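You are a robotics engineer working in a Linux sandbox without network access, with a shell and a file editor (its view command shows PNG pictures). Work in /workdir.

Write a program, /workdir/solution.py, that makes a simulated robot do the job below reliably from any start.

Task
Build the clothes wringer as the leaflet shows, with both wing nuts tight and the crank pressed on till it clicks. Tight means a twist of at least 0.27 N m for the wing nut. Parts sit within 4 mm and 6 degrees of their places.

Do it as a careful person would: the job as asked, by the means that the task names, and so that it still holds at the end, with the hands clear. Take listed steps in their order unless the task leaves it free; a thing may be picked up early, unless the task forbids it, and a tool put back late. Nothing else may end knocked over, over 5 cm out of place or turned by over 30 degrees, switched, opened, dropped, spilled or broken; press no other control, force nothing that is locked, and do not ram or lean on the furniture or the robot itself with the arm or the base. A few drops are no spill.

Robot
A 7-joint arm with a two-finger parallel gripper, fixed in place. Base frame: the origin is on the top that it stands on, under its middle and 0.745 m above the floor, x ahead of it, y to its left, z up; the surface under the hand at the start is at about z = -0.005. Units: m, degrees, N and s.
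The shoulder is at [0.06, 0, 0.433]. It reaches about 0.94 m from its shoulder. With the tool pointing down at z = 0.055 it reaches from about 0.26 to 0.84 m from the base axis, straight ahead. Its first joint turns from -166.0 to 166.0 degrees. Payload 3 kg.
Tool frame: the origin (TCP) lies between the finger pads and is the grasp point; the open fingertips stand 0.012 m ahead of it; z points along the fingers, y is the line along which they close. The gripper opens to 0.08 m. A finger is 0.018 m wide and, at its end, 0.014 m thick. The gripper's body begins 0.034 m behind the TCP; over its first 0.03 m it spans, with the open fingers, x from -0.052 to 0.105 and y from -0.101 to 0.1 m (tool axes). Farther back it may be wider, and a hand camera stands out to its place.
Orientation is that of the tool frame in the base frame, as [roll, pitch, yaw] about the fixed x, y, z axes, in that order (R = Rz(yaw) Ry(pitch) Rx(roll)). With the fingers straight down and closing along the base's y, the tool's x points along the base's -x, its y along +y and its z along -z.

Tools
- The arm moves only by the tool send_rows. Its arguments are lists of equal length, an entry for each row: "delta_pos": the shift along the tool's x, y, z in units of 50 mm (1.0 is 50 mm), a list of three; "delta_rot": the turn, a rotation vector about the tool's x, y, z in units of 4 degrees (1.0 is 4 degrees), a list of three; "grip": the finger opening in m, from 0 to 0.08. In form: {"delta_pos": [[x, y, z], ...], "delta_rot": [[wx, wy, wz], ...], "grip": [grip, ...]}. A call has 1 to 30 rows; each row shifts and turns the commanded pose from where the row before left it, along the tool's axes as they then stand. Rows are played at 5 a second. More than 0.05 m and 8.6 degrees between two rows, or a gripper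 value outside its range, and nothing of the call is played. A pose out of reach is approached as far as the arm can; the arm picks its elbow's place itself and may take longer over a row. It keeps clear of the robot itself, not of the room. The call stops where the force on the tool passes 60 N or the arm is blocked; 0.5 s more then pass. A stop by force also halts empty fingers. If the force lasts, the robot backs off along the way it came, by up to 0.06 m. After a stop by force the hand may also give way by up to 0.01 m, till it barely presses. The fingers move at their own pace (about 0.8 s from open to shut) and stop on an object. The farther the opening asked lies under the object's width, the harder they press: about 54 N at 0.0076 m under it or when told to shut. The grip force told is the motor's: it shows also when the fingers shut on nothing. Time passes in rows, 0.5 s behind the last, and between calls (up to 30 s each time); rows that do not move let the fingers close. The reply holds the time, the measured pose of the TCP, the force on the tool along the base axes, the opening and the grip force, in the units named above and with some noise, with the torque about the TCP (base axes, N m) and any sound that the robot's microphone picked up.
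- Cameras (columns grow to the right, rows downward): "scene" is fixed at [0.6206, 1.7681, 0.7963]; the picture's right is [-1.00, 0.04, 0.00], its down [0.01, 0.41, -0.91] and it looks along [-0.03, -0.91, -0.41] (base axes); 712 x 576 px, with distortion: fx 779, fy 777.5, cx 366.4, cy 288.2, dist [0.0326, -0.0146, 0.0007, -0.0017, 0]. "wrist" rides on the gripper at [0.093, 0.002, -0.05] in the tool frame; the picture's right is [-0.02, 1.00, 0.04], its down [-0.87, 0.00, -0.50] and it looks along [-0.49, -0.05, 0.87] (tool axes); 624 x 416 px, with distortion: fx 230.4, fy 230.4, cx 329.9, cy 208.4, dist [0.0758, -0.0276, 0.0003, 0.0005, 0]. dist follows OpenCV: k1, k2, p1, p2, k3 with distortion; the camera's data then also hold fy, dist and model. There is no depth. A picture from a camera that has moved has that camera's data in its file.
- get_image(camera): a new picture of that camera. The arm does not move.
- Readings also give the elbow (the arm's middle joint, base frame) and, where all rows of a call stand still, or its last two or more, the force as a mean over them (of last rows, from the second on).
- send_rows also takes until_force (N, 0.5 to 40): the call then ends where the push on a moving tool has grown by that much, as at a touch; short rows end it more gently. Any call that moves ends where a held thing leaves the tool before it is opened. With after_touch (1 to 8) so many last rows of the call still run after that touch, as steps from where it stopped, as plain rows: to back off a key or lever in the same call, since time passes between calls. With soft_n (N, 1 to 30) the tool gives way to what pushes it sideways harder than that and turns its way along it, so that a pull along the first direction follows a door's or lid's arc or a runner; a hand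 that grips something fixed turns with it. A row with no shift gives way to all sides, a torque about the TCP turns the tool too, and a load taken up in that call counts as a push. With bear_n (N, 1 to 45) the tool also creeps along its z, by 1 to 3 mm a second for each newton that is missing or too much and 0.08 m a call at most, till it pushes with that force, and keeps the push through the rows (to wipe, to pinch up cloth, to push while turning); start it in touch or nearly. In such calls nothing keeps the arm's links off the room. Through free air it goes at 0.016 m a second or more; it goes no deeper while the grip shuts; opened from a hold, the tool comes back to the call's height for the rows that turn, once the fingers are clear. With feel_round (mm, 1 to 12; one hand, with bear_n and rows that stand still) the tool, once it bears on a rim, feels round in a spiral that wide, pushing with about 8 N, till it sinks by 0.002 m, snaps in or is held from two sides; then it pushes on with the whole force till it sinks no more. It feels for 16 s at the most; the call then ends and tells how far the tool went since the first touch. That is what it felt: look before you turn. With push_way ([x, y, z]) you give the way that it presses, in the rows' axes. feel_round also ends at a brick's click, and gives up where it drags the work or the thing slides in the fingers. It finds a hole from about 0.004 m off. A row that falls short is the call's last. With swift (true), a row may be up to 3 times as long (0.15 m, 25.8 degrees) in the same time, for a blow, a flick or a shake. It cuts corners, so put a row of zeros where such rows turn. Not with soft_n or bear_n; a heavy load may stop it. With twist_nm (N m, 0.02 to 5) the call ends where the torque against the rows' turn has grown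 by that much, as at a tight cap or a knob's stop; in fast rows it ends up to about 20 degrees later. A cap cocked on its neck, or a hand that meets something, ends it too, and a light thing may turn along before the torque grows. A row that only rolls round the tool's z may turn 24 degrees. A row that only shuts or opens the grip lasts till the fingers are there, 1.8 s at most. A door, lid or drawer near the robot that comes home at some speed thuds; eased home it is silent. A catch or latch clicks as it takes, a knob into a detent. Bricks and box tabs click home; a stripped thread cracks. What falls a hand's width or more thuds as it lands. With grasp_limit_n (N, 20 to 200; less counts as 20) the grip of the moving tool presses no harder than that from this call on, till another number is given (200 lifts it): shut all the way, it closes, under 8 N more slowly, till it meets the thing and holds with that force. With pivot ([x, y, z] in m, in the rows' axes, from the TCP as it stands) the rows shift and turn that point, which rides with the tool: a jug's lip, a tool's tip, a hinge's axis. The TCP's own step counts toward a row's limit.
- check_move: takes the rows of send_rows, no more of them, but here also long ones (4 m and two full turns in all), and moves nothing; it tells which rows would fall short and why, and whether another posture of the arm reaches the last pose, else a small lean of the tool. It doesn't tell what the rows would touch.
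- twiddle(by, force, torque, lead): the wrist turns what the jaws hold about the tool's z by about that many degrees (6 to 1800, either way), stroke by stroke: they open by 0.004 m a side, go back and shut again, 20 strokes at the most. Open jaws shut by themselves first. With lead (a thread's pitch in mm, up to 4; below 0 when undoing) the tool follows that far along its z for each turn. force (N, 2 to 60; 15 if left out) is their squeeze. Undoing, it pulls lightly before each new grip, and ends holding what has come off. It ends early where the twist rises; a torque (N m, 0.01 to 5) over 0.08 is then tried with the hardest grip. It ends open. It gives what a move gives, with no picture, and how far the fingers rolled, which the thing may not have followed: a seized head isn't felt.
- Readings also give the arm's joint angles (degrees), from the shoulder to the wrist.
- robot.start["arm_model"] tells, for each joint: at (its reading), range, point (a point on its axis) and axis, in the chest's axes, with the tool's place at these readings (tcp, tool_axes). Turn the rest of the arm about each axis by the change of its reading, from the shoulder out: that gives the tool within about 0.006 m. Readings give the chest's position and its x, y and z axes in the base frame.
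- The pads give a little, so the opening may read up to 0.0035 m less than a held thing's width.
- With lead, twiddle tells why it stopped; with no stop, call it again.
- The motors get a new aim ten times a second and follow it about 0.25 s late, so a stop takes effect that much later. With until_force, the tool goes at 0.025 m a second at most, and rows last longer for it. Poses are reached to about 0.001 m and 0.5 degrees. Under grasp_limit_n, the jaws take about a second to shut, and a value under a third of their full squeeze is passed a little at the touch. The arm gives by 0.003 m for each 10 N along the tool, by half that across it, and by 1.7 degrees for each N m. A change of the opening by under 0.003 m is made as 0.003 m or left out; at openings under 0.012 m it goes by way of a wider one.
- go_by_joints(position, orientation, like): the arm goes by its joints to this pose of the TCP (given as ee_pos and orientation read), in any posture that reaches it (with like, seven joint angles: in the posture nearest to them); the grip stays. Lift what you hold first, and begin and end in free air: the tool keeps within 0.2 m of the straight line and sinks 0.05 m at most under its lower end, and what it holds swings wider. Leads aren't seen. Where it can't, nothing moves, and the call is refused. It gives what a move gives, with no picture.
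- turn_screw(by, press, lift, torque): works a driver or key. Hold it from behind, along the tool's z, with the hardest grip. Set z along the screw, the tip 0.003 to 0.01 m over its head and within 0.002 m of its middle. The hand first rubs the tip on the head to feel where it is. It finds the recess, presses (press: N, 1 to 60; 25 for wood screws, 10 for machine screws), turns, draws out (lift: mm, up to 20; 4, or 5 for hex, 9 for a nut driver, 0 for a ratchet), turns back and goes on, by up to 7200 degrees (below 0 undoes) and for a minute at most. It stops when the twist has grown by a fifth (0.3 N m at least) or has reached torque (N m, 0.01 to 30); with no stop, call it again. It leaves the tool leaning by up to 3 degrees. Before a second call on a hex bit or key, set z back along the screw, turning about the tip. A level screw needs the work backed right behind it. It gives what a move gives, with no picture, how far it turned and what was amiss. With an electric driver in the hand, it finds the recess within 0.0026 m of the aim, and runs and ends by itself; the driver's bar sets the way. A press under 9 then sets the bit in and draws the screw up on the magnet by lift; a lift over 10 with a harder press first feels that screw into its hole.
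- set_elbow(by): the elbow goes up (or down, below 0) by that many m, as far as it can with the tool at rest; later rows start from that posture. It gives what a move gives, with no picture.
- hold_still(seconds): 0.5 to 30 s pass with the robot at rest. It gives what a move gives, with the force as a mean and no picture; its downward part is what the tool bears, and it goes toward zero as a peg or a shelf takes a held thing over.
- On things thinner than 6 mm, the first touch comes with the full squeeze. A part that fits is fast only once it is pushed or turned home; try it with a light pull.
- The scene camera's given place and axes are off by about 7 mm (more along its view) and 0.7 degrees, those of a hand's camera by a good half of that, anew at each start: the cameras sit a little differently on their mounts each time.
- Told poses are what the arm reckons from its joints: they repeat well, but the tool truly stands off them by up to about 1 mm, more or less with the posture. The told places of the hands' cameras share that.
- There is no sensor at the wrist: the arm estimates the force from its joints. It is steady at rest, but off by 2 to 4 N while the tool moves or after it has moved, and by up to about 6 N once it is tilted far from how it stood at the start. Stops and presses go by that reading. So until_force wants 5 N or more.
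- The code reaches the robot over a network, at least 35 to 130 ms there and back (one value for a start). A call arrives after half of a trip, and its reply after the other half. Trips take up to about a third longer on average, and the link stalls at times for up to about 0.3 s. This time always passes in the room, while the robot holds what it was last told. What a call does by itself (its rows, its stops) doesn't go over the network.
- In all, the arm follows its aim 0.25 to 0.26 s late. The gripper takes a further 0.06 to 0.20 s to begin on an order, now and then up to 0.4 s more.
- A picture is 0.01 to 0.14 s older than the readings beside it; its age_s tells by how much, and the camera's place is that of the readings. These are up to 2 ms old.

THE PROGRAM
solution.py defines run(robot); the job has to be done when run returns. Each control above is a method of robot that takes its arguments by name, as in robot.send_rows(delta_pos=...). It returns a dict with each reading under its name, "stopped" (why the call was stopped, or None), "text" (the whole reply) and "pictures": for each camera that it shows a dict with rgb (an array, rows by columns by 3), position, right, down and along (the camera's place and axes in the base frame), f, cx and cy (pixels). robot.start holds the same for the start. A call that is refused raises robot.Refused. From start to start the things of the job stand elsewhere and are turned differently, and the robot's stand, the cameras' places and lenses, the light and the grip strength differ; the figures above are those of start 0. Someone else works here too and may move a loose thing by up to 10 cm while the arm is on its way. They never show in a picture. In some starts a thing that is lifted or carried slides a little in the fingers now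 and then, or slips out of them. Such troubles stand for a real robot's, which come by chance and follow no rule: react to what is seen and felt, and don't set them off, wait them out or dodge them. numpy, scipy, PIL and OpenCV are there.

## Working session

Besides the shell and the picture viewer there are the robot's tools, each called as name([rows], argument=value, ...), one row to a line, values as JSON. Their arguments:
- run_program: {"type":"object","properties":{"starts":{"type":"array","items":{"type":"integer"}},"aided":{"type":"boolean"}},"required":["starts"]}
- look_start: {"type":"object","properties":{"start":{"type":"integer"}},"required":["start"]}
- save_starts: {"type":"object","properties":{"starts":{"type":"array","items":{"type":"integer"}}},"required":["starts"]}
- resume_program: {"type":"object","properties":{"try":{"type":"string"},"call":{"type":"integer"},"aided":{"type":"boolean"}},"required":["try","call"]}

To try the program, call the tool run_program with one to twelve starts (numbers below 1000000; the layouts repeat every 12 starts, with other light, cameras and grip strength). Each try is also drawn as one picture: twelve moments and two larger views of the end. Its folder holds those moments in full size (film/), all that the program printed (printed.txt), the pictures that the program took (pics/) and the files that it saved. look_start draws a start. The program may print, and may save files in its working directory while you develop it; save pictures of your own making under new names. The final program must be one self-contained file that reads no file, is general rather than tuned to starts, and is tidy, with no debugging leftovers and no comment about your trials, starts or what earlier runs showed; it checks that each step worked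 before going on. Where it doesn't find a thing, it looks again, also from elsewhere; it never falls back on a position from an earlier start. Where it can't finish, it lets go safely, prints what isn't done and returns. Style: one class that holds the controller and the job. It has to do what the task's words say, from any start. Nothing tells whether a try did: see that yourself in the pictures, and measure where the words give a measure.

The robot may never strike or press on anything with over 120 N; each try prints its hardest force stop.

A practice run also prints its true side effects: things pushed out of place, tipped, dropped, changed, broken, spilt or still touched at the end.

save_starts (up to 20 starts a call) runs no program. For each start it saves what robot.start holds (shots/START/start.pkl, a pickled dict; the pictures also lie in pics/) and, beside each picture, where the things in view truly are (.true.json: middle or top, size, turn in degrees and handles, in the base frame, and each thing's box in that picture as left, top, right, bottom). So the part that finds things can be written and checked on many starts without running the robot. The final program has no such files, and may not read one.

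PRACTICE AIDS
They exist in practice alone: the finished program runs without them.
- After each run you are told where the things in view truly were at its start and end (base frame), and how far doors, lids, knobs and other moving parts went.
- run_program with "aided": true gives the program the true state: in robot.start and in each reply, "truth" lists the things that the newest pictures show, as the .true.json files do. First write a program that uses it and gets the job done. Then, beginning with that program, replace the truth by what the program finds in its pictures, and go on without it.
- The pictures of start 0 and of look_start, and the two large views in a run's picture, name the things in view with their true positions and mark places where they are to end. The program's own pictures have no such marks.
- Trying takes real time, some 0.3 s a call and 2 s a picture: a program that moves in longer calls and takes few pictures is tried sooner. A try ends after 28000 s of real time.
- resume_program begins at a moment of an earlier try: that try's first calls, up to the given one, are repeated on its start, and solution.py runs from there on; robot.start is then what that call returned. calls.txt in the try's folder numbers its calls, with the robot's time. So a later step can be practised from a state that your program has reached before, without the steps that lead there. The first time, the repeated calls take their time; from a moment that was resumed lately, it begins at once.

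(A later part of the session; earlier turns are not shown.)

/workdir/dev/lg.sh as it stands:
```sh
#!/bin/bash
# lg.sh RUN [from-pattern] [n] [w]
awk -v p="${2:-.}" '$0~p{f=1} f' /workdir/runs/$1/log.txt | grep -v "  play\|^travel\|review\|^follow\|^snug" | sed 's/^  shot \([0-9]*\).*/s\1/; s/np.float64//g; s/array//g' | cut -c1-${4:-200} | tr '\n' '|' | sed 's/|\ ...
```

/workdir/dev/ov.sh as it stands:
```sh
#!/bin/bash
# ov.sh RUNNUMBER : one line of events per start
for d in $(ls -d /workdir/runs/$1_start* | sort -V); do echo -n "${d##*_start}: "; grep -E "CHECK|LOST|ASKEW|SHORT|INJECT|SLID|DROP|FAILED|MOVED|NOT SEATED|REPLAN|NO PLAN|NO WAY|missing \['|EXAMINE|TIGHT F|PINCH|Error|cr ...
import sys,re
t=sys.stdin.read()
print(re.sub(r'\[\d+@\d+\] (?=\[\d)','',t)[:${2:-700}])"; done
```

run_program(starts=[311,313,323,324,325,326,327,328,329,330,331,332], aided=true)

```text
start 311: the program ran to its end; ended at 1246 s after 654 calls; force stops 0; side effects: none; picture: runs/056_start311/film.png
truly, at the start (base frame, m): drip pan middle [0.691, 0.351, 0.017], turned -18.0 degrees; drive roller middle [0.796, 0.12, 0.029], turned -35.0 degrees; top roller middle [0.728, 0.155, 0.029], turned -35.0 degrees; top bar middle [0.887, 0.002, 0.021], turned -133.0 degrees; feed shelf middle [0.504, 0.447, 0.019], turned -40.0 degrees; bearing fork middle [0.322, 0.477, 0.037], turned 162.0 degrees; pressure block middle [0.201, 0.309, 0.013], turned -90.0 degrees; coil spring middle [0.223, 0.502, 0.008], turned 10.0 degrees; cloth guide middle [0.337, 0.313, 0.018], turned 137.0 degrees; steel washer middle [0.285, 0.513, 0.016], turned 156.0 degrees; bearing fork middle [0.358, 0.402, 0.037], turned -73.0 degrees; pressure block middle [0.45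, 0.576, 0.01], turned -88.0 degrees; coil spring middle [0.187, 0.523, 0.008], turned -81.0 degrees; cloth guide middle [0.388, 0.449, 0.018], turned 70.0 degrees; steel washer middle [0.324, 0.577, 0.016], turned 151.0 degrees; wringer crank middle [0.554, 0.484, 0.014], turned -22.0 degrees
truly, at the end (base frame, m): drip pan middle [0.536, 0.22, 0.028], turned 146.0 degrees; drive roller middle [0.531, 0.224, 0.065], turned 55.0 degrees; top roller middle [0.538, 0.219, 0.102], turned 55.0 degrees; top bar middle [0.537, 0.22, 0.159], turned 145.0 degrees; feed shelf middle [0.567, 0.262, 0.075], turned -35.0 degrees; bearing fork middle [0.454, 0.277, 0.078], turned -35.0 degrees; pressure block middle [0.62, 0.162, 0.12], turned -35.0 degrees; coil spring middle [0.621, 0.163, 0.134], turned -70.0 degrees; cloth guide middle [0.621, 0.224, 0.091], turned 96.0 degrees; steel washer middle [0.609, 0.145, 0.157], turned -105.0 degrees; bearing fork middle [0.621, 0.161, 0.078], turned -35.0 degrees; pressure block middle [0.454, 0.278, 0.12], turned 145.0 degrees; coil spring middle [0.454, 0.278, 0.134], turned -33.0 degrees; cloth guide middle [0.512, 0.3, 0.091], turned 74.0 degrees; steel washer middle [0.465, 0.295, 0.157], turned -123.0 degrees; wringer crank middle [0.413, 0.306, 0.048], turned -123.0 degrees

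start 313: the program ran to its end; ended at 1328 s after 685 calls; force stops 0; side effects: none; picture: runs/056_start313/film.png
truly, at the start (base frame, m): drip pan middle [0.791, 0.096, 0.017], turned 123.0 degrees; drive roller middle [0.809, -0.142, 0.029], turned -49.0 degrees; top roller middle [0.753, -0.093, 0.029], turned -49.0 degrees; top bar middle [0.884, -0.198, 0.028], turned -148.0 degrees; feed shelf middle [0.609, 0.25, 0.019], turned -68.0 degrees; bearing fork middle [0.351, 0.233, 0.036], turned -90.0 degrees; pressure block middle [0.437, 0.164, 0.019], turned 44.0 degrees; coil spring middle [0.346, 0.379, 0.008], turned 106.0 degrees; cloth guide middle [0.483, 0.279, 0.018], turned 167.0 degrees; steel washer middle [0.41, 0.352, 0.016], turned 131.0 degrees; bearing fork middle [0.57, 0.385, 0.027], turned 77.0 degrees; pressure block middle [0.46, 0.231, 0.019], turned 0.0 degrees; coil spring middle [0.326, 0.418, 0.008], turned 64.0 degrees; cloth guide middle [0.633, 0.321, 0.007], turned 121.0 degrees; steel washer middle [0.461, 0.401, 0.016], turned -35.0 degrees; wringer crank middle [0.566, 0.184, 0.016], turned 18.0 degrees
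truly, at the end (base frame, m): drip pan middle [0.585, 0.013, 0.028], turned -49.0 degrees; drive roller middle [0.58, 0.019, 0.064], turned 42.0 degrees; top roller middle [0.585, 0.014, 0.101], turned 42.0 degrees; top bar middle [0.585, 0.013, 0.156], turned -48.0 degrees; feed shelf middle [0.624, 0.046, 0.074], turned -49.0 degrees; bearing fork middle [0.651, -0.061, 0.077], turned -49.0 degrees; pressure block middle [0.651, -0.061, 0.119], turned 131.0 degrees; coil spring middle [0.651, -0.061, 0.132], turned 89.0 degrees; cloth guide middle [0.581, 0.095, 0.089], turned 180.0 degrees; steel washer middle [0.636, -0.075, 0.155], turned 35.0 degrees; bearing fork middle [0.519, 0.089, 0.077], turned -49.0 degrees; pressure block middle [0.519, 0.089, 0.119], turned -49.0 degrees; coil spring middle [0.52, 0.089, 0.132], turned 51.0 degrees; cloth guide middle [0.665, -0.002, 0.089], turned 80.0 degrees; steel washer middle [0.535, 0.102, 0.155], turned 64.0 degrees; wringer crank middle [0.487, 0.124, 0.047], turned -137.0 degrees

start 323: the program ran to its end; ended at 1456 s after 757 calls; force stops 0; side effects: none; picture: runs/056_start323/film.png
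truly, at the start (base frame, m): drip pan middle [0.691, 0.351, 0.017], turned -18.0 degrees; drive roller middle [0.796, 0.12, 0.029], turned -35.0 degrees; top roller middle [0.728, 0.155, 0.029], turned -35.0 degrees; top bar middle [0.886, 0.004, 0.022], turned -133.0 degrees; feed shelf middle [0.504, 0.447, 0.019], turned -40.0 degrees; bearing fork middle [0.322, 0.477, 0.037], turned 162.0 degrees; pressure block middle [0.201, 0.31, 0.013], turned -91.0 degrees; coil spring middle [0.223, 0.502, 0.008], turned 10.0 degrees; cloth guide middle [0.337, 0.313, 0.018], turned 137.0 degrees; steel washer middle [0.285, 0.513, 0.016], turned 156.0 degrees; bearing fork middle [0.358, 0.402, 0.037], turned -73.0 degrees; pressure block middle [0.45, 0.576, 0.01], turned -88.0 degrees; coil spring middle [0.187, 0.523, 0.008], turned -81.0 degrees; cloth guide middle [0.388, 0.449, 0.018], turned 70.0 degrees; steel washer middle [0.324, 0.577, 0.016], turned 151.0 degrees; wringer crank middle [0.554, 0.484, 0.014], turned -23.0 degrees
truly, at the end (base frame, m): drip pan middle [0.539, 0.218, 0.028], turned 145.0 degrees; drive roller middle [0.531, 0.224, 0.065], turned 55.0 degrees; top roller middle [0.538, 0.218, 0.102], turned -125.0 degrees; top bar middle [0.536, 0.219, 0.159], turned 145.0 degrees; feed shelf middle [0.554, 0.247, 0.035], turned -35.0 degrees; bearing fork middle [0.454, 0.277, 0.078], turned -35.0 degrees; pressure block middle [0.621, 0.16, 0.12], turned 145.0 degrees; coil spring middle [0.621, 0.159, 0.134], turned -61.0 degrees; cloth guide middle [0.621, 0.223, 0.082], turned 104.0 degrees; steel washer middle [0.608, 0.144, 0.157], turned -120.0 degrees; bearing fork middle [0.621, 0.16, 0.078], turned -35.0 degrees; pressure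 block middle [0.454, 0.277, 0.12], turned 145.0 degrees; coil spring middle [0.454, 0.277, 0.134], turned -26.0 degrees; cloth guide middle [0.512, 0.3, 0.082], turned 77.0 degrees; steel washer middle [0.465, 0.294, 0.157], turned -124.0 degrees; wringer crank middle [0.414, 0.305, 0.047], turned -124.0 degrees

start 324: the program ran to its end; ended at 1518 s after 762 calls; force stops 0; side effects: none; picture: runs/056_start324/film.png
truly, at the start (base frame, m): drip pan middle [0.707, 0.144, 0.015], turned 120.0 degrees; drive roller middle [0.678, -0.04, 0.027], turned -55.0 degrees; top roller middle [0.73, -0.097, 0.027], turned -55.0 degrees; top bar middle [0.868, -0.185, 0.017], turned 43.0 degrees; feed shelf middle [0.58, 0.323, 0.016], turned -60.0 degrees; bearing fork middle [0.291, 0.291, 0.035], turned -57.0 degrees; pressure block middle [0.298, 0.203, 0.007], turned 38.0 degrees; coil spring middle [0.249, 0.446, 0.005], turned 77.0 degrees; cloth guide middle [0.535, 0.442, 0.016], turned 93.0 degrees; steel washer middle [0.375, 0.459, 0.014], turned -73.0 degrees; bearing fork middle [0.237, 0.334, 0.035], turned -123.0 degrees; pressure block middle [0.353, 0.33, 0.017], turned 44.0 degrees; coil spring middle [0.303, 0.425, 0.015], turned -110.0 degrees; cloth guide middle [0.415, 0.338, 0.016], turned 105.0 degrees; steel washer middle [0.439, 0.496, 0.014], turned -51.0 degrees; wringer crank middle [0.538, 0.262, 0.014], turned -54.0 degrees
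truly, at the end (base frame, m): drip pan middle [0.521, 0.087, 0.026], turned 125.0 degrees; drive roller middle [0.514, 0.095, 0.064], turned 35.0 degrees; top roller middle [0.52, 0.087, 0.101], turned 35.0 degrees; top bar middle [0.519, 0.089, 0.158], turned 125.0 degrees; feed shelf middle [0.562, 0.118, 0.074], turned -55.0 degrees; bearing fork middle [0.46, 0.172, 0.077], turned 125.0 degrees; pressure block middle [0.579, 0.003, 0.12], turned 125.0 degrees; coil spring middle [0.46, 0.173, 0.133], turned 64.0 degrees; cloth guide middle [0.524, 0.173, 0.09], turned 89.0 degrees; steel washer middle [0.561, -0.008, 0.157], turned -163.0 degrees; bearing fork middle [0.579, 0.003, 0.077], turned 125.0 degrees; pressure block middle [0.46, 0.172, 0.12], turned -55.0 degrees; coil spring middle [0.579, 0.004, 0.133], turned 160.0 degrees; cloth guide middle [0.6, 0.063, 0.09], turned 109.0 degrees; steel washer middle [0.477, 0.185, 0.157], turned -135.0 degrees; wringer crank middle [0.431, 0.214, 0.046], turned 34.0 degrees

start 325: the program ran to its end; ended at 1740 s after 844 calls; force stops 0; side effects: none; picture: runs/056_start325/film.png
truly, at the start (base frame, m): drip pan middle [0.791, 0.096, 0.017], turned 123.0 degrees; drive roller middle [0.809, -0.142, 0.029], turned -49.0 degrees; top roller middle [0.753, -0.092, 0.029], turned -49.0 degrees; top bar middle [0.884, -0.198, 0.028], turned -148.0 degrees; feed shelf middle [0.609, 0.251, 0.019], turned -68.0 degrees; bearing fork middle [0.351, 0.234, 0.036], turned -90.0 degrees; pressure block middle [0.437, 0.164, 0.019], turned 44.0 degrees; coil spring middle [0.346, 0.379, 0.008], turned 106.0 degrees; cloth guide middle [0.483, 0.279, 0.018], turned 167.0 degrees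; steel washer middle [0.41, 0.352, 0.016], turned 131.0 degrees; bearing fork middle [0.57, 0.385, 0.027], turned 77.0 degrees; pressure block middle [0.46, 0.232, 0.019], turned 0.0 degrees; coil spring middle [0.326, 0.418, 0.008], turned 64.0 degrees; cloth guide middle [0.634, 0.324, 0.007], turned 124.0 degrees; steel washer middle [0.461, 0.402, 0.016], turned -35.0 degrees; wringer crank middle [0.566, 0.184, 0.016], turned 18.0 degrees
truly, at the end (base frame, m): drip pan middle [0.586, 0.012, 0.028], turned -49.0 degrees; drive roller middle [0.579, 0.019, 0.064], turned 41.0 degrees; top roller middle [0.585, 0.014, 0.101], turned 41.0 degrees; top bar middle [0.585, 0.014, 0.156], turned -49.0 degrees; feed shelf middle [0.593, 0.02, 0.039], turned -60.0 degrees; bearing fork middle [0.652, -0.062, 0.077], turned -49.0 degrees; pressure block middle [0.651, -0.062, 0.119], turned 131.0 degrees; coil spring middle [0.652, -0.062, 0.131], turned 87.0 degrees; cloth guide middle [0.483, 0.279, 0.018], turned 167.0 degrees; steel washer middle [0.636, -0.075, 0.155], turned 20.0 degrees; bearing fork middle [0.519, 0.088, 0.077], turned -49.0 degrees; pressure block middle [0.519, 0.088, 0.119], turned -48.0 degrees; coil spring middle [0.52, 0.089, 0.131], turned 50.0 degrees; cloth guide middle [0.634, 0.324, 0.007], turned 124.0 degrees; steel washer middle [0.534, 0.102, 0.155], turned 63.0 degrees; wringer crank middle [0.566, 0.184, 0.016], turned 18.0 degrees
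FAILED 14 shelf

start 326: the program ran to its end; ended at 1438 s after 730 calls; force stops 0; side effects: none; picture: runs/056_start326/film.png
truly, at the start (base frame, m): drip pan middle [0.697, 0.041, 0.012], turned -57.0 degrees; drive roller middle [0.723, -0.204, 0.024], turned -57.0 degrees; top roller middle [0.673, -0.144, 0.024], turned -57.0 degrees; top bar middle [0.782, -0.35, 0.012], turned 33.0 degrees; feed shelf middle [0.583, 0.218, 0.013], turned -57.0 degrees; bearing fork middle [0.453, 0.283, 0.032], turned 17.0 degrees; pressure block middle [0.392, 0.217, 0.014], turned 90.0 degrees; coil spring middle [0.342, 0.333, 0.012], turned -67.0 degrees; cloth guide middle [0.44, 0.184, 0.013], turned -38.0 degrees; steel washer middle [0.383, 0.368, 0.01], turned -39.0 degrees; bearing fork middle [0.207, 0.209, 0.003], turned 79.0 degrees; pressure block middle [0.308, 0.199, 0.014], turned 63.0 degrees; coil spring middle [0.283, 0.316, 0.012], turned -168.0 degrees; cloth guide middle [0.532, 0.359, 0.013], turned -2.0 degrees; steel washer middle [0.45, 0.412, 0.01], turned 147.0 degrees; wringer crank middle [0.633, 0.268, 0.006], turned 115.0 degrees
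truly, at the end (base frame, m): drip pan middle [0.517, -0.009, 0.023], turned -57.0 degrees; drive roller middle [0.512, -0.001, 0.061], turned 33.0 degrees; top roller middle [0.518, -0.011, 0.099], turned -147.0 degrees; top bar middle [0.516, -0.009, 0.157], turned 123.0 degrees; feed shelf middle [0.561, 0.02, 0.071], turned -57.0 degrees; bearing fork middle [0.461, 0.079, 0.074], turned 123.0 degrees; pressure block middle [0.461, 0.078, 0.117], turned 123.0 degrees; coil spring middle [0.46, 0.079, 0.131], turned -83.0 degrees; cloth guide middle [0.598, -0.037, 0.087], turned -64.0 degrees; steel washer middle [0.555, -0.108, 0.155], turned -95.0 degrees; bearing fork middle [0.573, -0.097, 0.074], turned 123.0 degrees; pressure block middle [0.573, -0.096, 0.117], turned 123.0 degrees; coil spring middle [0.573, -0.097, 0.131], turned 163.0 degrees; cloth guide middle [0.524, 0.077, 0.087], turned -7.0 degrees; steel washer middle [0.478, 0.09, 0.155], turned -125.0 degrees; wringer crank middle [0.433, 0.122, 0.043], turned 30.0 degrees

start 327: the program ran to its end; ended at 1310 s after 689 calls; force stops 0; side effects: none; picture: runs/056_start327/film.png
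truly, at the start (base frame, m): drip pan middle [0.624, 0.22, 0.011], turned -44.0 degrees; drive roller middle [0.71, -0.005, 0.024], turned 137.0 degrees; top roller middle [0.647, 0.04, 0.024], turned 137.0 degrees; top bar middle [0.868, -0.046, 0.015], turned -124.0 degrees; feed shelf middle [0.469, 0.383, 0.013], turned -32.0 degrees; bearing fork middle [0.328, 0.324, 0.031], turned 83.0 degrees; pressure block middle [0.227, 0.255, 0.013], turned 176.0 degrees; coil spring middle [0.179, 0.469, 0.001], turned -172.0 degrees; cloth guide middle [0.151, 0.296, 0.012], turned -6.0 degrees; steel washer middle [0.24, 0.461, 0.01], turned -51.0 degrees; bearing fork middle [0.303, 0.265, 0.031], turned -58.0 degrees; pressure block middle [0.369, 0.376, 0.013], turned 48.0 degrees; coil spring middle [0.131, 0.454, 0.001], turned 1.0 degrees; cloth guide middle [0.166, 0.341, 0.012], turned 123.0 degrees; steel washer middle [0.297, 0.52, 0.01], turned -59.0 degrees; wringer crank middle [0.464, 0.293, 0.01], turned 54.0 degrees
truly, at the end (base frame, m): drip pan middle [0.461, 0.132, 0.023], turned -43.0 degrees; drive roller middle [0.455, 0.137, 0.06], turned 47.0 degrees; top roller middle [0.462, 0.132, 0.098], turned 47.0 degrees; top bar middle [0.461, 0.132, 0.156], turned -43.0 degrees; feed shelf middle [0.497, 0.17, 0.07], turned -43.0 degrees; bearing fork middle [0.385, 0.203, 0.074], turned -43.0 degrees; pressure block middle [0.538, 0.061, 0.117], turned 137.0 degrees; coil spring middle [0.384, 0.203, 0.13], turned 149.0 degrees; cloth guide middle [0.447, 0.217, 0.086], turned -37.0 degrees; steel washer middle [0.523, 0.045, 0.154], turned -146.0 degrees; bearing fork middle [0.538, 0.061, 0.074], turned 137.0 degrees; pressure block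 middle [0.384, 0.203, 0.117], turned -43.0 degrees; coil spring middle [0.537, 0.061, 0.13], turned -28.0 degrees; cloth guide middle [0.547, 0.125, 0.086], turned 48.0 degrees; steel washer middle [0.398, 0.219, 0.154], turned -91.0 degrees; wringer crank middle [0.348, 0.236, 0.042], turned -132.0 degrees

start 328: the program ran to its end; ended at 1664 s after 864 calls; force stops 0; side effects: none; picture: runs/056_start328/film.png
truly, at the start (base frame, m): drip pan middle [0.624, 0.358, 0.011], turned -34.0 degrees; drive roller middle [0.744, 0.156, 0.024], turned -35.0 degrees; top roller middle [0.673, 0.193, 0.024], turned -35.0 degrees; top bar middle [0.866, 0.081, 0.017], turned 63.0 degrees; feed shelf middle [0.424, 0.504, 0.013], turned 148.0 degrees; bearing fork middle [0.19, 0.342, 0.032], turned -45.0 degrees; pressure block middle [0.314, 0.453, 0.013], turned 85.0 degrees; coil spring middle [0.126, 0.531, 0.001], turned 87.0 degrees; cloth guide middle [0.328, 0.509, 0.012], turned 125.0 degrees; steel washer middle [0.203, 0.573, 0.01], turned 146.0 degrees; bearing fork middle [0.201, 0.417, 0.032], turned 38.0 degrees; pressure block middle [0.374, 0.608, 0.013], turned -74.0 degrees; coil spring middle [0.174, 0.527, 0.011], turned -114.0 degrees; cloth guide middle [0.241, 0.392, 0.012], turned 71.0 degrees; steel washer middle [0.249, 0.641, 0.01], turned 143.0 degrees; wringer crank middle [0.388, 0.459, 0.034], turned 145.0 degrees
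truly, at the end (base frame, m): drip pan middle [0.469, 0.262, 0.023], turned -36.0 degrees; drive roller middle [0.465, 0.265, 0.062], turned 55.0 degrees; top roller middle [0.474, 0.259, 0.101], turned 55.0 degrees; top bar middle [0.472, 0.261, 0.16], turned -35.0 degrees; feed shelf middle [0.503, 0.306, 0.072], turned 145.0 degrees; bearing fork middle [0.559, 0.199, 0.076], turned 145.0 degrees; pressure block middle [0.559, 0.199, 0.12], turned -35.0 degrees; cloth guide middle [0.56, 0.266, 0.089], turned 102.0 degrees; steel washer middle [0.546, 0.182, 0.159], turned 55.0 degrees; bearing fork middle [0.384, 0.323, 0.076], turned 145.0 degrees; pressure block middle [0.384, 0.323, 0.12], turned 145.0 degrees; coil spring middle [0.384, 0.323, 0.134], turned -136.0 degrees; cloth guide middle [0.446, 0.346, 0.089], turned 55.0 degrees; steel washer middle [0.396, 0.342, 0.159], turned 57.0 degrees; wringer crank middle [0.341, 0.351, 0.043], turned -125.0 degrees; wing nut middle [0.546, 0.182, 0.171], turned 98.0 degrees

start 329: the program ran to its end; ended at 1166 s after 615 calls; force stops 0; side effects: none; picture: runs/056_start329/film.png
truly, at the start (base frame, m): drip pan middle [0.746, 0.126, 0.016], turned -56.0 degrees; drive roller middle [0.789, -0.122, 0.028], turned -52.0 degrees; top roller middle [0.734, -0.067, 0.028], turned 128.0 degrees; top bar middle [0.805, -0.209, 0.027], turned 47.0 degrees; feed shelf middle [0.618, 0.288, 0.017], turned 144.0 degrees; bearing fork middle [0.497, 0.283, 0.035], turned 16.0 degrees; pressure block middle [0.405, 0.2, 0.018], turned 76.0 degrees; coil spring middle [0.305, 0.45, 0.007], turned 22.0 degrees; cloth guide middle [0.498, 0.374, 0.017], turned 35.0 degrees; steel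 washer middle [0.418, 0.404, 0.015], turned 113.0 degrees; bearing fork middle [0.417, 0.319, 0.035], turned -66.0 degrees; pressure block middle [0.576, 0.386, 0.018], turned 170.0 degrees; coil spring middle [0.333, 0.408, 0.007], turned -94.0 degrees; cloth guide middle [0.332, 0.23, 0.017], turned 146.0 degrees; steel washer middle [0.474, 0.453, 0.015], turned -47.0 degrees; wringer crank middle [0.595, 0.225, 0.015], turned 151.0 degrees
truly, at the end (base frame, m): drip pan middle [0.571, 0.049, 0.027], turned -52.0 degrees; drive roller middle [0.566, 0.055, 0.064], turned 38.0 degrees; top roller middle [0.572, 0.046, 0.101], turned -142.0 degrees; top bar middle [0.572, 0.048, 0.157], turned 128.0 degrees; feed shelf middle [0.612, 0.08, 0.074], turned 128.0 degrees; bearing fork middle [0.509, 0.128, 0.077], turned 128.0 degrees; pressure block middle [0.634, -0.032, 0.119], turned 128.0 degrees; coil spring middle [0.509, 0.128, 0.132], turned -6.0 degrees; cloth guide middle [0.571, 0.131, 0.089], turned 38.0 degrees; steel washer middle [0.618, -0.044, 0.155], turned -165.0 degrees; bearing fork middle [0.634, -0.032, 0.077], turned -52.0 degrees; pressure block middle [0.508, 0.128, 0.119], turned 128.0 degrees; cloth guide middle [0.653, 0.029, 0.089], turned 136.0 degrees; steel washer middle [0.525, 0.141, 0.155], turned 37.0 degrees; wringer crank middle [0.478, 0.167, 0.046], turned 37.0 degrees; wing nut middle [0.617, -0.044, 0.167], turned 24.0 degrees

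start 330: the program ran to its end; ended at 1792 s after 888 calls; force stops 0; side effects: none; picture: runs/056_start330/film.png
truly, at the start (base frame, m): drip pan middle [0.614, 0.277, 0.019], turned -30.0 degrees; drive roller middle [0.741, 0.07, 0.032], turned -33.0 degrees; top roller middle [0.671, 0.105, 0.032], turned -33.0 degrees; top bar middle [0.821, -0.038, 0.029], turned -105.0 degrees; feed shelf middle [0.421, 0.393, 0.021], turned -32.0 degrees; bearing fork middle [0.272, 0.286, 0.039], turned 98.0 degrees; pressure block middle [0.331, 0.556, 0.016], turned -180.0 degrees; coil spring middle [0.127, 0.451, 0.009], turned 1.0 degrees; cloth guide middle [0.205, 0.344, 0.02], turned 125.0 degrees; steel washer middle [0.203, 0.466, 0.018], turned -11.0 degrees; bearing fork middle [0.3, 0.332, 0.039], turned 71.0 degrees; pressure block middle [0.204, 0.238, 0.021], turned -110.0 degrees; coil spring middle [0.067, 0.343, 0.009], turned 157.0 degrees; cloth guide middle [0.29, 0.478, 0.02], turned 31.0 degrees; steel washer middle [0.241, 0.529, 0.018], turned 147.0 degrees; wringer crank middle [0.182, 0.548, 0.013], turned -175.0 degrees
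truly, at the end (base frame, m): drip pan middle [0.47, 0.166, 0.031], turned -33.0 degrees; drive roller middle [0.464, 0.171, 0.069], turned 57.0 degrees; top roller middle [0.473, 0.166, 0.108], turned -123.0 degrees; top bar middle [0.47, 0.166, 0.166], turned -34.0 degrees; feed shelf middle [0.5, 0.211, 0.079], turned -34.0 degrees; bearing fork middle [0.559, 0.108, 0.082], turned 147.0 degrees; cloth guide middle [0.557, 0.174, 0.095], turned 112.0 degrees; pressure block middle [0.559, 0.108, 0.126], turned 147.0 degrees; cloth guide middle [0.443, 0.249, 0.095], turned 23.0 degrees; wringer crank middle [0.25, 0.459, 0.018], turned -100.0 degrees; label feeder middle [0.03, 0.335, -0.179], turned 147.0 degrees; grey work board middle [0.505, 0.22, 0.013], turned 147.0 degrees; wringer frame middle [0.478, 0.179, 0.094], turned 147.0 degrees
= [self.picture() for T in (first, hover) if self.travel(T)]
             ~~~~~~~~~~~~^^
  File "solution.py", line 1020, in picture
    picture = self.robot.get_image(camera="wrist")["pictures"]["wrist"]
              ~~~~~~~~~~~~~~~~~~~~^^^^^^^^^^^^^^^^
  File "solution.py", line 2207, in call
    if self.calls - _LAST[0] > _LAST[1]: _LAST[0] = 10**9; raise RuntimeError('step cap')
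                                                           ^^^^^^^^^^^^^^^^^^^^^^^^^^^^^^
RuntimeError: step cap

start 331: the program ran to its end; ended at 1429 s after 762 calls; force stops 0; side effects: none; picture: runs/056_start331/film.png
truly, at the start (base frame, m): drip pan middle [0.501, -0.464, 0.017], turned -94.0 degrees; drive roller middle [0.365, -0.639, 0.029], turned 81.0 degrees; top roller middle [0.368, -0.564, 0.029], turned 81.0 degrees; top bar middle [0.279, -0.807, 0.018], turned 40.0 degrees; feed shelf middle [0.526, -0.255, 0.019], turned -98.0 degrees; bearing fork middle [0.243, -0.102, 0.01], turned -73.0 degrees; pressure block middle [0.438, -0.126, 0.019], turned 131.0 degrees; coil spring middle [0.399, 0.035, 0.008], turned -90.0 degrees; cloth guide middle [0.295, -0.139, 0.018], turned 64.0 degrees; steel washer middle [0.491, -0.02, 0.016], turned -113.0 degrees; bearing fork middle [0.33, -0.135, 0.037], turned 111.0 degrees; pressure block middle [0.43, -0.051, 0.019], turned -6.0 degrees; coil spring middle [0.479, 0.057, 0.008], turned -19.0 degrees; cloth guide middle [0.373, 0.013, 0.018], turned -91.0 degrees; steel washer middle [0.562, -0.031, 0.016], turned 75.0 degrees; wringer crank middle [0.605, -0.245, 0.012], turned 80.0 degrees
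truly, at the end (base frame, m): drip pan middle [0.345, -0.368, 0.029], turned -100.0 degrees; drive roller middle [0.346, -0.36, 0.065], turned -9.0 degrees; top roller middle [0.344, -0.368, 0.101], turned -9.0 degrees; top bar middle [0.345, -0.368, 0.156], turned -99.0 degrees; feed shelf middle [0.394, -0.376, 0.074], turned -99.0 degrees; bearing fork middle [0.328, -0.467, 0.077], turned -99.0 degrees; pressure block middle [0.36, -0.27, 0.119], turned 81.0 degrees; coil spring middle [0.329, -0.466, 0.132], turned -112.0 degrees; cloth guide middle [0.384, -0.439, 0.089], turned 13.0 degrees; steel washer middle [0.309, -0.463, 0.155], turned 161.0 degrees; bearing fork middle [0.36, -0.27, 0.077], turned 81.0 degrees; pressure block middle [0.328, -0.466, 0.119], turned 81.0 degrees; coil spring middle [0.361, -0.269, 0.132], turned -35.0 degrees; cloth guide middle [0.404, -0.312, 0.089], turned -96.0 degrees; steel washer middle [0.381, -0.272, 0.155], turned 48.0 degrees; wringer crank middle [0.368, -0.222, 0.047], turned 171.0 degrees

start 332: the program ran to its end; ended at 1535 s after 773 calls; force stops 0; side effects: none; picture: runs/056_start332/film.png
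truly, at the start (base frame, m): drip pan middle [0.71, 0.178, 0.014], turned 134.0 degrees; drive roller middle [0.755, -0.067, 0.026], turned 130.0 degrees; top roller middle [0.699, -0.015, 0.026], turned 130.0 degrees; top bar middle [0.901, -0.091, 0.022], turned 25.0 degrees; feed shelf middle [0.587, 0.323, 0.015], turned 129.0 degrees; bearing fork middle [0.284, 0.328, 0.033], turned -8.0 degrees; pressure block middle [0.322, 0.22, 0.015], turned -176.0 degrees; coil spring middle [0.327, 0.418, 0.014], turned -29.0 degrees; cloth guide middle [0.567, 0.42, 0.005], turned 69.0 degrees; steel washer middle [0.364, 0.445, 0.012], turned 130.0 degrees; bearing fork middle [0.383, 0.259, 0.033], turned 106.0 degrees; pressure block middle [0.444, 0.339, 0.015], turned 156.0 degrees; coil spring middle [0.266, 0.469, 0.004], turned 166.0 degrees; cloth guide middle [0.432, 0.444, 0.015], turned -35.0 degrees; steel washer middle [0.417, 0.493, 0.012], turned -40.0 degrees; wringer crank middle [0.506, 0.298, 0.035], turned 130.0 degrees
truly, at the end (base frame, m): drip pan middle [0.533, 0.097, 0.025], turned -50.0 degrees; drive roller middle [0.528, 0.102, 0.061], turned 40.0 degrees; top roller middle [0.535, 0.096, 0.098], turned -140.0 degrees; top bar middle [0.534, 0.097, 0.154], turned 130.0 degrees; feed shelf middle [0.572, 0.13, 0.071], turned 130.0 degrees; bearing fork middle [0.468, 0.174, 0.074], turned 130.0 degrees; pressure block middle [0.598, 0.019, 0.116], turned 130.0 degrees; coil spring middle [0.598, 0.019, 0.129], turned -40.0 degrees; cloth guide middle [0.53, 0.181, 0.087], turned 62.0 degrees; steel washer middle [0.582, 0.006, 0.153], turned -137.0 degrees; bearing fork middle [0.598, 0.019, 0.074], turned -50.0 degrees; pressure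 block middle [0.468, 0.175, 0.116], turned 130.0 degrees; coil spring middle [0.468, 0.175, 0.129], turned 142.0 degrees; cloth guide middle [0.615, 0.08, 0.087], turned -53.0 degrees; steel washer middle [0.484, 0.189, 0.153], turned 61.0 degrees; wringer crank middle [0.437, 0.211, 0.044], turned -130.0 degrees
```

```bash
cd /workdir; bash dev/ov.sh 056 | cut -c1-220; bash dev/lg.sh 056_start323 "CHECK 14 " 60 200
```

```text
311: [2@69] SLID RTTT [4@114] SLID RTTT [6@154] EXAMINE block 3 [9@216] pinch-bar ASKEW-bar [18@653] 
313: [9@203] DROP-bar [10@243] SLID RTTT [17@593] DROP-crank [18@684] 
323: [6@148] EXAMINE block 3 pinch-block [9@227] pinch-bar DROP-bar [11@299] EXAMINE washer 3 LOST washer NO PLAN washer [13@472] EXAMINE nut 3 pinch-nut [14@617] DROP-shelf [15@639] LOST guide [18@756] 
324: [0@28] SLID RTTT [3@92] RFFT [4@112] SLID RTTT [6@152] DROP-block [9@243] pinch-bar DROP-bar pinch-bar [13@459] EXAMINE nut 3 pinch-nut [14@610] LOST crank [16@665] DROP-guide [18@761] 
325: [5@129] SLID RTTT [9@206] DROP-bar SLID RTTF [12@303] TF EXAMINE nut 3 LOST nut DROP-nut TF EXAMINE nut 3 LOST nut EXAMINE nut 3 EXAMINE nut 3 pinch-nut [13@502] pinch-nut pinch-nut pinch-nut TF EXAMINE nut 3 LOST n
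326: [9@232] pinch-bar ASKEW-bar [11@295] SLID RTTT [13@446] EXAMINE nut 3 pinch-nut ASKEW-nut LOST shelf [18@729] 
327: [9@203] pinch-bar [13@412] EXAMINE nut 3 pinch-nut [17@623] EXAMINE crank 3 pinch-crank [18@688] 
328: [0@28] SLID RTTT [1@53] DROP-fork [2@92] DROP-fork EXAMINE fork 3 pinch-fork [3@167] SLID RTTT [6@226] SLID RTTT [9@285] pinch-bar ASKEW-bar [13@500] DROP-nut [17@744] DROP-crank SLID RTTN SHORT SHORT [18@863] 
329: [10@221] LOST nut [13@372] EXAMINE nut 3 pinch-nut [18@614] 
330: [1@49] SLID RTTT [4@111] SLID RTTT [9@222] SLID RTTF [13@405] EXAMINE nut 3 pinch-nut DROP-nut EXAMINE nut 3 pinch-nut SHORT SHORT TF EXAMINE nut 2 pinch-nut pinch-nut [17@687] RFFT SHORT SHORT RFFF SHORT RFFF SHORT
331: [2@68] EXAMINE fork 3 pinch-fork [9@256] pinch-bar SLID RTTF SLID RTTF [16@654] DROP-guide [18@761] 
332: [2@68] SLID RTTT [4@111] SLID RTTT [6@152] DROP-block DROP-block [9@277] SLID RTTF [13@487] EXAMINE nut 3 pinch-nut LOST nut [14@646] DROP-shelf [18@772] 
== CHECK 14 call 617 real 2415 cpu 128 sim 1185.8
plan shelf moves 1 cost 12.9 at [ 156.4 -167.7    7.5] up [-0. -0.  1.] l14 h355 > l34 h360 drop 21 w35 G[ 0.  -2.3 13.4] |s126|s127
inspect shelf 0.98 (0.76, 0.97, 0.09) moved [-0.1  0.6 -0.2] 0.2 TRUE[ 0.6  0.3 -0.5] tilt 0
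took shelf width 34.9 33.3 [ 0.2 -0.1 -0.1] 46.5
DROPPED shelf 0.0 0.0333|s128|s129|s130|s131
SEEK shelf 4 [((0.46), ([ 110.2, -237.4,   14.7])), ((0.4), ([ 107.8, -192.7,   15.3]))]|s132
seen shelf 1 [0.42, 0.34, 0.34] [1.5 1.1 0.3] 0.8 merit 0.3 seat TRUE[ -1. -19.  40.] tilt 111
== CHECK 15 call 639 real 2465 cpu 136 sim 1223.7
plan guide moves 1 cost 6.6 at [ 253.  -103.2   -0.1] up [ 0. -0.  1.] l31 h271 > l31 h270 drop 0 w21 G[ 3.9  0.  20.3] |s133|s134
inspect guide 0.52 (0.4, 0.49, 0.0) moved [-0.   0.4 -0.1] 0.0 TRUE[-85.4  45.3  -0. ] tilt 0
LOST guide|s135|s136|s137|s138
SEEK guide 4 [((0.99), ([ 339.6, -147.6,   -0.2]))]
plan guide moves 1 cost 6.6 at [ 339.6 -147.6   -0.2] up [-0. -0.  1.] l31 h286 > l31 h270 drop 0 w21 G[ 3.9  0.  20.3] |s139|s140
inspect guide 0.91 (0.7, 0.84, 0.0) moved [-0.1  0.1  0. ] 0.0 TRUE[1.  1.1 0.1] tilt 0
took guide width 20.7 18.6 [-0.2 -0.8 -0. ] 47.6|s141
hold guide 0.2 [-0.   0.  -0.2] [-0.   0.2 -0. ] [0.5, 0.51, 0.51] TRUE[ 0.6  0.3 -0.1] tilt 0 TRUE[0.6 0.1 0. ] tilt 0
left -1.6 of 18.8 [0. 0. 0.] TRUE[ 0.7  0.4 -0.2] tilt 0|s142
seen guide 1 [0.6, 0.61, 0.61] [-0.1  1.  -1.7] 0.7 merit 0.47 seat TRUE[0.3 0.5 8.4] tilt 0
== CHECK 16 call 671 real 2549 cpu 143 sim 1294.5
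plan guide moves 1 cost 6.5 at [217.4  37.7  -0.1] up [-0. -0.  1.] l24 h306 > l24 h270 drop 0 w21 G[ 3.1  0.  20.7] |s143|s144
inspect guide 0.87 (0.68, 0.73, 0.0) moved [-0.3  0.4 -0.2] 0.0 TRUE[0.9 0.6 0.1] tilt 0
took guide width 20.7 19.8 [-0.  -0.2  0.1] 47.0|s145
hold guide 0.2 [-0.1  0.  -0.1] [-0.  -0.1 -0. ] [0.53, 0.55, 0.55] TRUE[0.9 0.2 0.7] tilt 0 TRUE[0.9 0.  0.7] tilt 0
left -1.1 of 18.8 [0. 0. 0.] TRUE[0.4 0.2 0.3] tilt 0|s146
seen guide 1 [0.34, 0.37, 0.37] [-0.3  1.6 -3.7] 0.9 merit 0.22 seat TRUE[ 1.6 -0.5  8.4] tilt 0|s147|s148
seen guide 3 [0.34, 0.32, 0.32] [ 0.3  0.1 -3.1] 0.2 merit 0.17 seat TRUE[ 1.6 -0.5  8.4] tilt 0
== CHECK 17 call 695 real 2606 cpu 145 sim 1336.8
plan crank moves 3 cost 29.1 at [ 161.4 -252.6   -0.2] up [-0.1  1.   0.3] l6 h282 > l15 h95 drop 0 w17 G[36.6  7.7 51.5] |s149|s150
inspect crank 0.74 (0.35, 0.9, 0.25) moved [-0.4  1.2  0. ] 2.7 TRUE[ 1.   0.2 -0.1] tilt 75
took crank width 16.5 15.3 [ 0.1 -0.6  0.4] 47.3|s151
hold crank 0.4 [ 0.  -0.1  0.3] [0.2 0.5 0. ] [0.42, 0.42] TRUE[0.7 0.8 0.8] tilt 90 TRUE[0.7 0.8 0.9] tilt 90
plan crank moves 2 cost 18.4 at [256.5  -9.6   9. ] up [0. 1. 0.] l48 h275 > l43 h99 drop 0 w17 G[36.6  6.4 56.5] |s152|s153
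inspect crank 0.72 (0.56, 0.9, 0.26) moved [-0.2  0.9  0.1] 0.2 TRUE[0.4 0.4 0.3] tilt 90
took crank width 16.5 15.3 [ 0.5 -0.5  0.1] 47.0|s154
hold crank 0.8 [-0.1 -0.5 -0.5] [ 0.6  0.3 -0.3] [0.51, 0.53] TRUE[ 0.9 -0.6 -1.1] tilt 12 TRUE[ 1.  -0.6 -0.9] tilt 12
plan crank moves 1 cost 9.4 at [ 300.4 -116.6    1.5] up [-0.2  0.   1. ] l12 h185 > l66 h0 drop 0 w19 G[-1.2  0.  14.6] |s155|s156
inspect crank 0.77 (0.58, 0.83, 0.07) moved [-0.   0.9  0.2] 2.7 TRUE[ 0.7  0.7 -0. ] tilt 12
took crank width 19.2 19.0 [ 0.1  0.6 -0.5] 46.9|s157
hold crank 0.3 [ 0.1 -0.1 -0.2] [-0.   0.3 -0.3] [0.32, 0.37] TRUE[0.5 0.5 0.7] tilt 90 TRUE[0.6 0.6 0.7] tilt 90
left 13.6 of 18.8 [0. 0. 0.] TRUE[ 0.6 -0.5 -0.1] tilt 91|s158
hold crank 0.2 [ 0.1  0.1 -0.2] [-0.1  0.3 -0. ] [0.31, 0.38] TRUE[ 0.9  0.1 -0.3] tilt 91 TRUE[ 0.9  0.2 -0.3] tilt 91
left -0.2 of 18.8 [-0.  -0.7  1. ] TRUE[-0.2 -0.4  0.4] tilt 90
SOUND 750 ['heard: snap']
press False -1.0152 -0.0742
press True -1.1561 1.0964|s159
seen crank 1 [0.41, 0.41, 0.25] [-1.  -0.   0.1] 1.2 merit 0.55 seat TRUE[1.5 0.4 0.2] tilt 90
== CHECK 18 call 756 real 2775 cpu 148 sim 1449.4|
```

```bash
cd /workdir && bash dev/lg.sh 056_start325 "CHECK 14 " 40 200
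```

```text
== CHECK 14 call 656 real 2501 cpu 133 sim 1327.8
plan shelf moves 1 cost 12.7 at [ 162.1 -174.2    7.8] up [ 0. -0.  1.] l13 h341 > l34 h360 drop 21 w34 G[ 0.  -2.3 13.3] |s143
inspect shelf 0.88 (0.66, 0.95, 0.08) moved [ 0.4  0.1 -0.6] 1.4 TRUE[-1.   0.4  0.2] tilt 0
took shelf width 34.2 32.6 [-0.5 -0.2  0.3] 58.7
DROPPED shelf 0.0 0.0326|s144|s145|s146|s147
SEEK shelf 4 [((0.45), ([-152.9, -281.4,    1. ])), ((0.37), ([-244.9, -109.3,   19.5]))]|s148
seen shelf 1 [0.24, 0.22, 0.22] [-0.5  2.1  0.4] 3.1 merit 0.17 seat TRUE[ -0.1 -40.3  35.4] tilt 20|s149|s150
seen shelf 3 [0.19, 0.26, 0.26] [ 0.5 -0.2 20.9] 1.6 merit 0.18 seat TRUE[ -0.1 -40.3  35.4] tilt 20
NOT SEATED
LOST shelf|s151|s152|s153|s154
SEEK shelf 4 []|s155|s156|s157|s158|s159|s160|s161|s162|s163|s164|s165|s166
SEEK shelf 12 [((0.53), ([-395.1, -276.2,    5.9])), ((0.46), ([ 491. , -284. ,   -0.9])), ((0.37), ([392. , -82.2,  16.5]))]|s167|s168|s169
EXAMINE shelf 3
inspect shelf 0.44 (0.3, 0.85, 0.45) moved [ 7.6 -2.5 -3.8] 3.2 TRUE[-401.9 -266.8  -26.5] tilt 20
LOST shelf
NO PLAN shelf|s170|s171|s172|s173
SEEK shelf 4 [((0.53), ([-603.8, -142.3,    6.7])), ((0.39), ([-173.8, -244.8,    9.4])), ((0.38), ([-268.7, -244.6,    9.6]))]|s174|s175|s176
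EXAMINE shelf 3
inspect shelf 0.33 (0.24, 0.84, 0.51) moved [5.  2.5 0. ] 6.6 TRUE[-601.8 -136.9  -22.4] tilt 20
LOST shelf
NO PLAN shelf|s177|s178|s179|s180
SEEK shelf 4 [((0.54), ([-578.7,  -48. ,    7.4])), ((0.47), ([-385.9, -279.5,    2.7]))]|s181|s182|s183
EXAMINE shelf 3
inspect shelf 0.48 (0.37, 0.95, 0.49) moved [0. 0. 0.] 0.0 TRUE[-581.6  -37.6  -20.7] tilt 20
LOST shelf
NO PLAN shelf|s184|s185|s186|s187
SEEK shelf 4 [((0.43), ([-610.3,   13.8,    1.6])), ((0.42), ([-389.7, -274.8,    6.1])), ((0.37), ([-399.6,    7.2,    4.8]))]|s188|s189|s190|s191|s192|s193|s194|s195|s196|s197|s198|s199
SEEK shelf 12 [((0.38), ([ 175.6, -210.3,   19.1])), ((0.35), ([ 115.8, -214.9,   16.9])), ((0.35), ([ 370.5, -284.6,   -1. ]))]
NO PLAN shelf|s200|s201|s202|s203|s204|s205|s206|s207|s208|s209|s210|s211|s212
SEEK shelf 13 [((0.45), ([ 503.6, -283.8,   -0.8])), ((0.42), ([-612.3,  -54. ,    1.1])), ((0.4), ([-266.4, -110.8,   17.7]))]|s213|s214|s215
EXAMINE shelf 3
inspect shelf 0.48 (0.12, 0.83, 0.5) moved [-6.7 -2.7  7.8] 36.0 TRUE[ 506.  -262.5  -24.2] tilt 20
plan shelf moves 2 cost 22.9 at [ 506.1 -277.     7. ] up [-0. -1. -0.] l0 h360 > l28 h360 drop 0 w8 G[  0.  -14.7   4.1] |s216|s217
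inspect shelf 0.25 (0.17, 0.83, 0.57) moved [-1.6 -3.   0. ] 0.1 TRUE[ 504.8 -259.3  -24.2] tilt 20
wider 0.51
NO PLAN shelf
DRAG shelf None
LOST shelf|s218|s219|s220|s221
SEEK shelf 4 [((0.45), ([ 394.4, -128.9,    3.9])), ((0.41), ([595.8, -13.8,   9.2])), ((0.39), ([ 595.7, -181.4,    9.4]))]
plan shelf moves 1 cost 12.6 at [ 394.4 -128.9    3.9] up [ 0.  -0.1  1. ] l6 h87 > l36 h360 drop 21 w34 G[ 0.  -1.8 11.3] |s222|s223
```

```bash
cd /workdir && for s in 323 325 332; do echo == $s; n=$(grep -n hold_still runs/056_start$s/calls.txt | tail -1 | cut -d: -f1); sed -n "$((n-6)),$((n))p" runs/056_start$s/calls.txt | cut -c1-260; done; ls runs/056_start323 | head; grep -h "^seen shelf" runs/0[45]*/log.txt | cut -c1-150 | awk '{print $3,$4,$5,$6, $(NF-7),$(NF-6),$(NF-5),$(NF-4), $NF}' | sort -k2 | head -40
```

```text
== 323
624 1198.4 s send_rows
625 1199.4 s send_rows
626 1200.6 s send_rows
627 1202.4 s send_rows
628 1205.1 s send_rows
629 1206.2 s send_rows
630 1208.0 s hold_still
== 325
662 1339.6 s send_rows
663 1340.6 s send_rows
664 1342.4 s send_rows
665 1344.2 s send_rows
666 1347.2 s send_rows
667 1349.7 s send_rows
668 1351.3 s hold_still
== 332
651 1322.8 s send_rows
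652 1324.7 s send_rows
653 1325.7 s send_rows
654 1327.4 s send_rows
655 1329.2 s send_rows
656 1330.9 s send_rows
657 1332.5 s hold_still
calls.txt
film
film.png
log.txt
pics
printed.txt
shots
solution.py
states
tiles
3 [0.19, 0.19, 0.19] 0.13 seat TRUE[ -3.1 90
3 [0.19, 0.26, 0.26] 0.18 seat TRUE[ -0.1 20
1 [0.24, 0.22, 0.22] 0.17 seat TRUE[ -0.1 20
1 [0.3, 0.31, 0.31] 0.21 seat TRUE[ -3.1 90
1 [0.42, 0.34, 0.34] 0.3 seat TRUE[ -1. 111
1 [0.62, 0.62, 0.48] 0.5 seat TRUE[ 0.7 180
1 [0.66, 0.66, 0.48] merit 0.54 seat TRUE[-0.5 0
1 [0.66, 0.66, 0.52] 0.5 seat TRUE[ 0.2 0
1 [0.66, 0.66, 0.53] 0.49 seat TRUE[ 0.4 0
1 [0.67, 0.67, 0.48] merit 0.55 seat TRUE[-0.6 0
1 [0.68, 0.68, 0.54] merit 0.53 seat TRUE[0.6 0
1 [0.68, 0.68, 0.58] 0.51 seat TRUE[ 0.3 0
1 [0.68, 0.68, 0.5] 0.52 seat TRUE[ 0.2 0
1 [0.68, 0.68, 0.62] 0.49 seat TRUE[ 1. 0
1 [0.68, 0.68, 0.6] merit 0.5 seat TRUE[-0.3 0
1 [0.69, 0.68, 0.55] 0.53 seat TRUE[ 0.3 0
1 [0.69, 0.69, 0.42] 0.53 seat TRUE[ 0.3 0
1 [0.69, 0.69, 0.51] 0.57 seat TRUE[ 1.1 0
1 [0.69, 0.69, 0.52] merit 0.54 seat TRUE[-0.3 0
1 [0.69, 0.69, 0.55] 0.53 seat TRUE[ 0.8 0
1 [0.69, 0.69, 0.57] merit 0.49 seat TRUE[-0.2 0
1 [0.69, 0.69, 0.57] seat TRUE[ 0.6 0.1 0
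1 [0.69, 0.69, 0.58] merit 0.55 seat TRUE[-0.8 0
1 [0.7, 0.7, 0.47] merit 0.56 seat TRUE[-0.7 0
1 [0.7, 0.7, 0.51] 0.56 seat TRUE[ 0.3 0
1 [0.7, 0.7, 0.55] merit 0.51 seat TRUE[-0.2 0
1 [0.7, 0.7, 0.56] 0.55 seat TRUE[ 0.6 0
1 [0.7, 0.7, 0.56] merit 0.49 seat TRUE[-0.6 0
1 [0.7, 0.7, 0.57] 0.57 seat TRUE[ 0.1 0
1 [0.7, 0.7, 0.58] merit 0.55 seat TRUE[0.6 0
1 [0.7, 0.7, 0.5] 0.57 seat TRUE[ 0.6 0
1 [0.71, 0.71, 0.61] 0.55 seat TRUE[ 0. 0
1 [0.71, 0.71, 0.62] merit 0.56 seat TRUE[-0.8 0
1 [0.72, 0.72, 0.51] 0.55 seat TRUE[ 0.6 0
1 [0.72, 0.72, 0.52] 0.58 seat TRUE[ 0.2 0
1 [0.72, 0.72, 0.54] 0.55 seat TRUE[0. 0.6 0
1 [0.72, 0.72, 0.57] merit 0.57 seat TRUE[-0.3 0
1 [0.72, 0.72, 0.63] merit 0.59 seat TRUE[-0.5 0
1 [0.72, 0.72, 0.6] merit 0.55 seat TRUE[-0.1 0
1 [0.73, 0.73, 0.61] 0.58 seat TRUE[ 0.2 0
```

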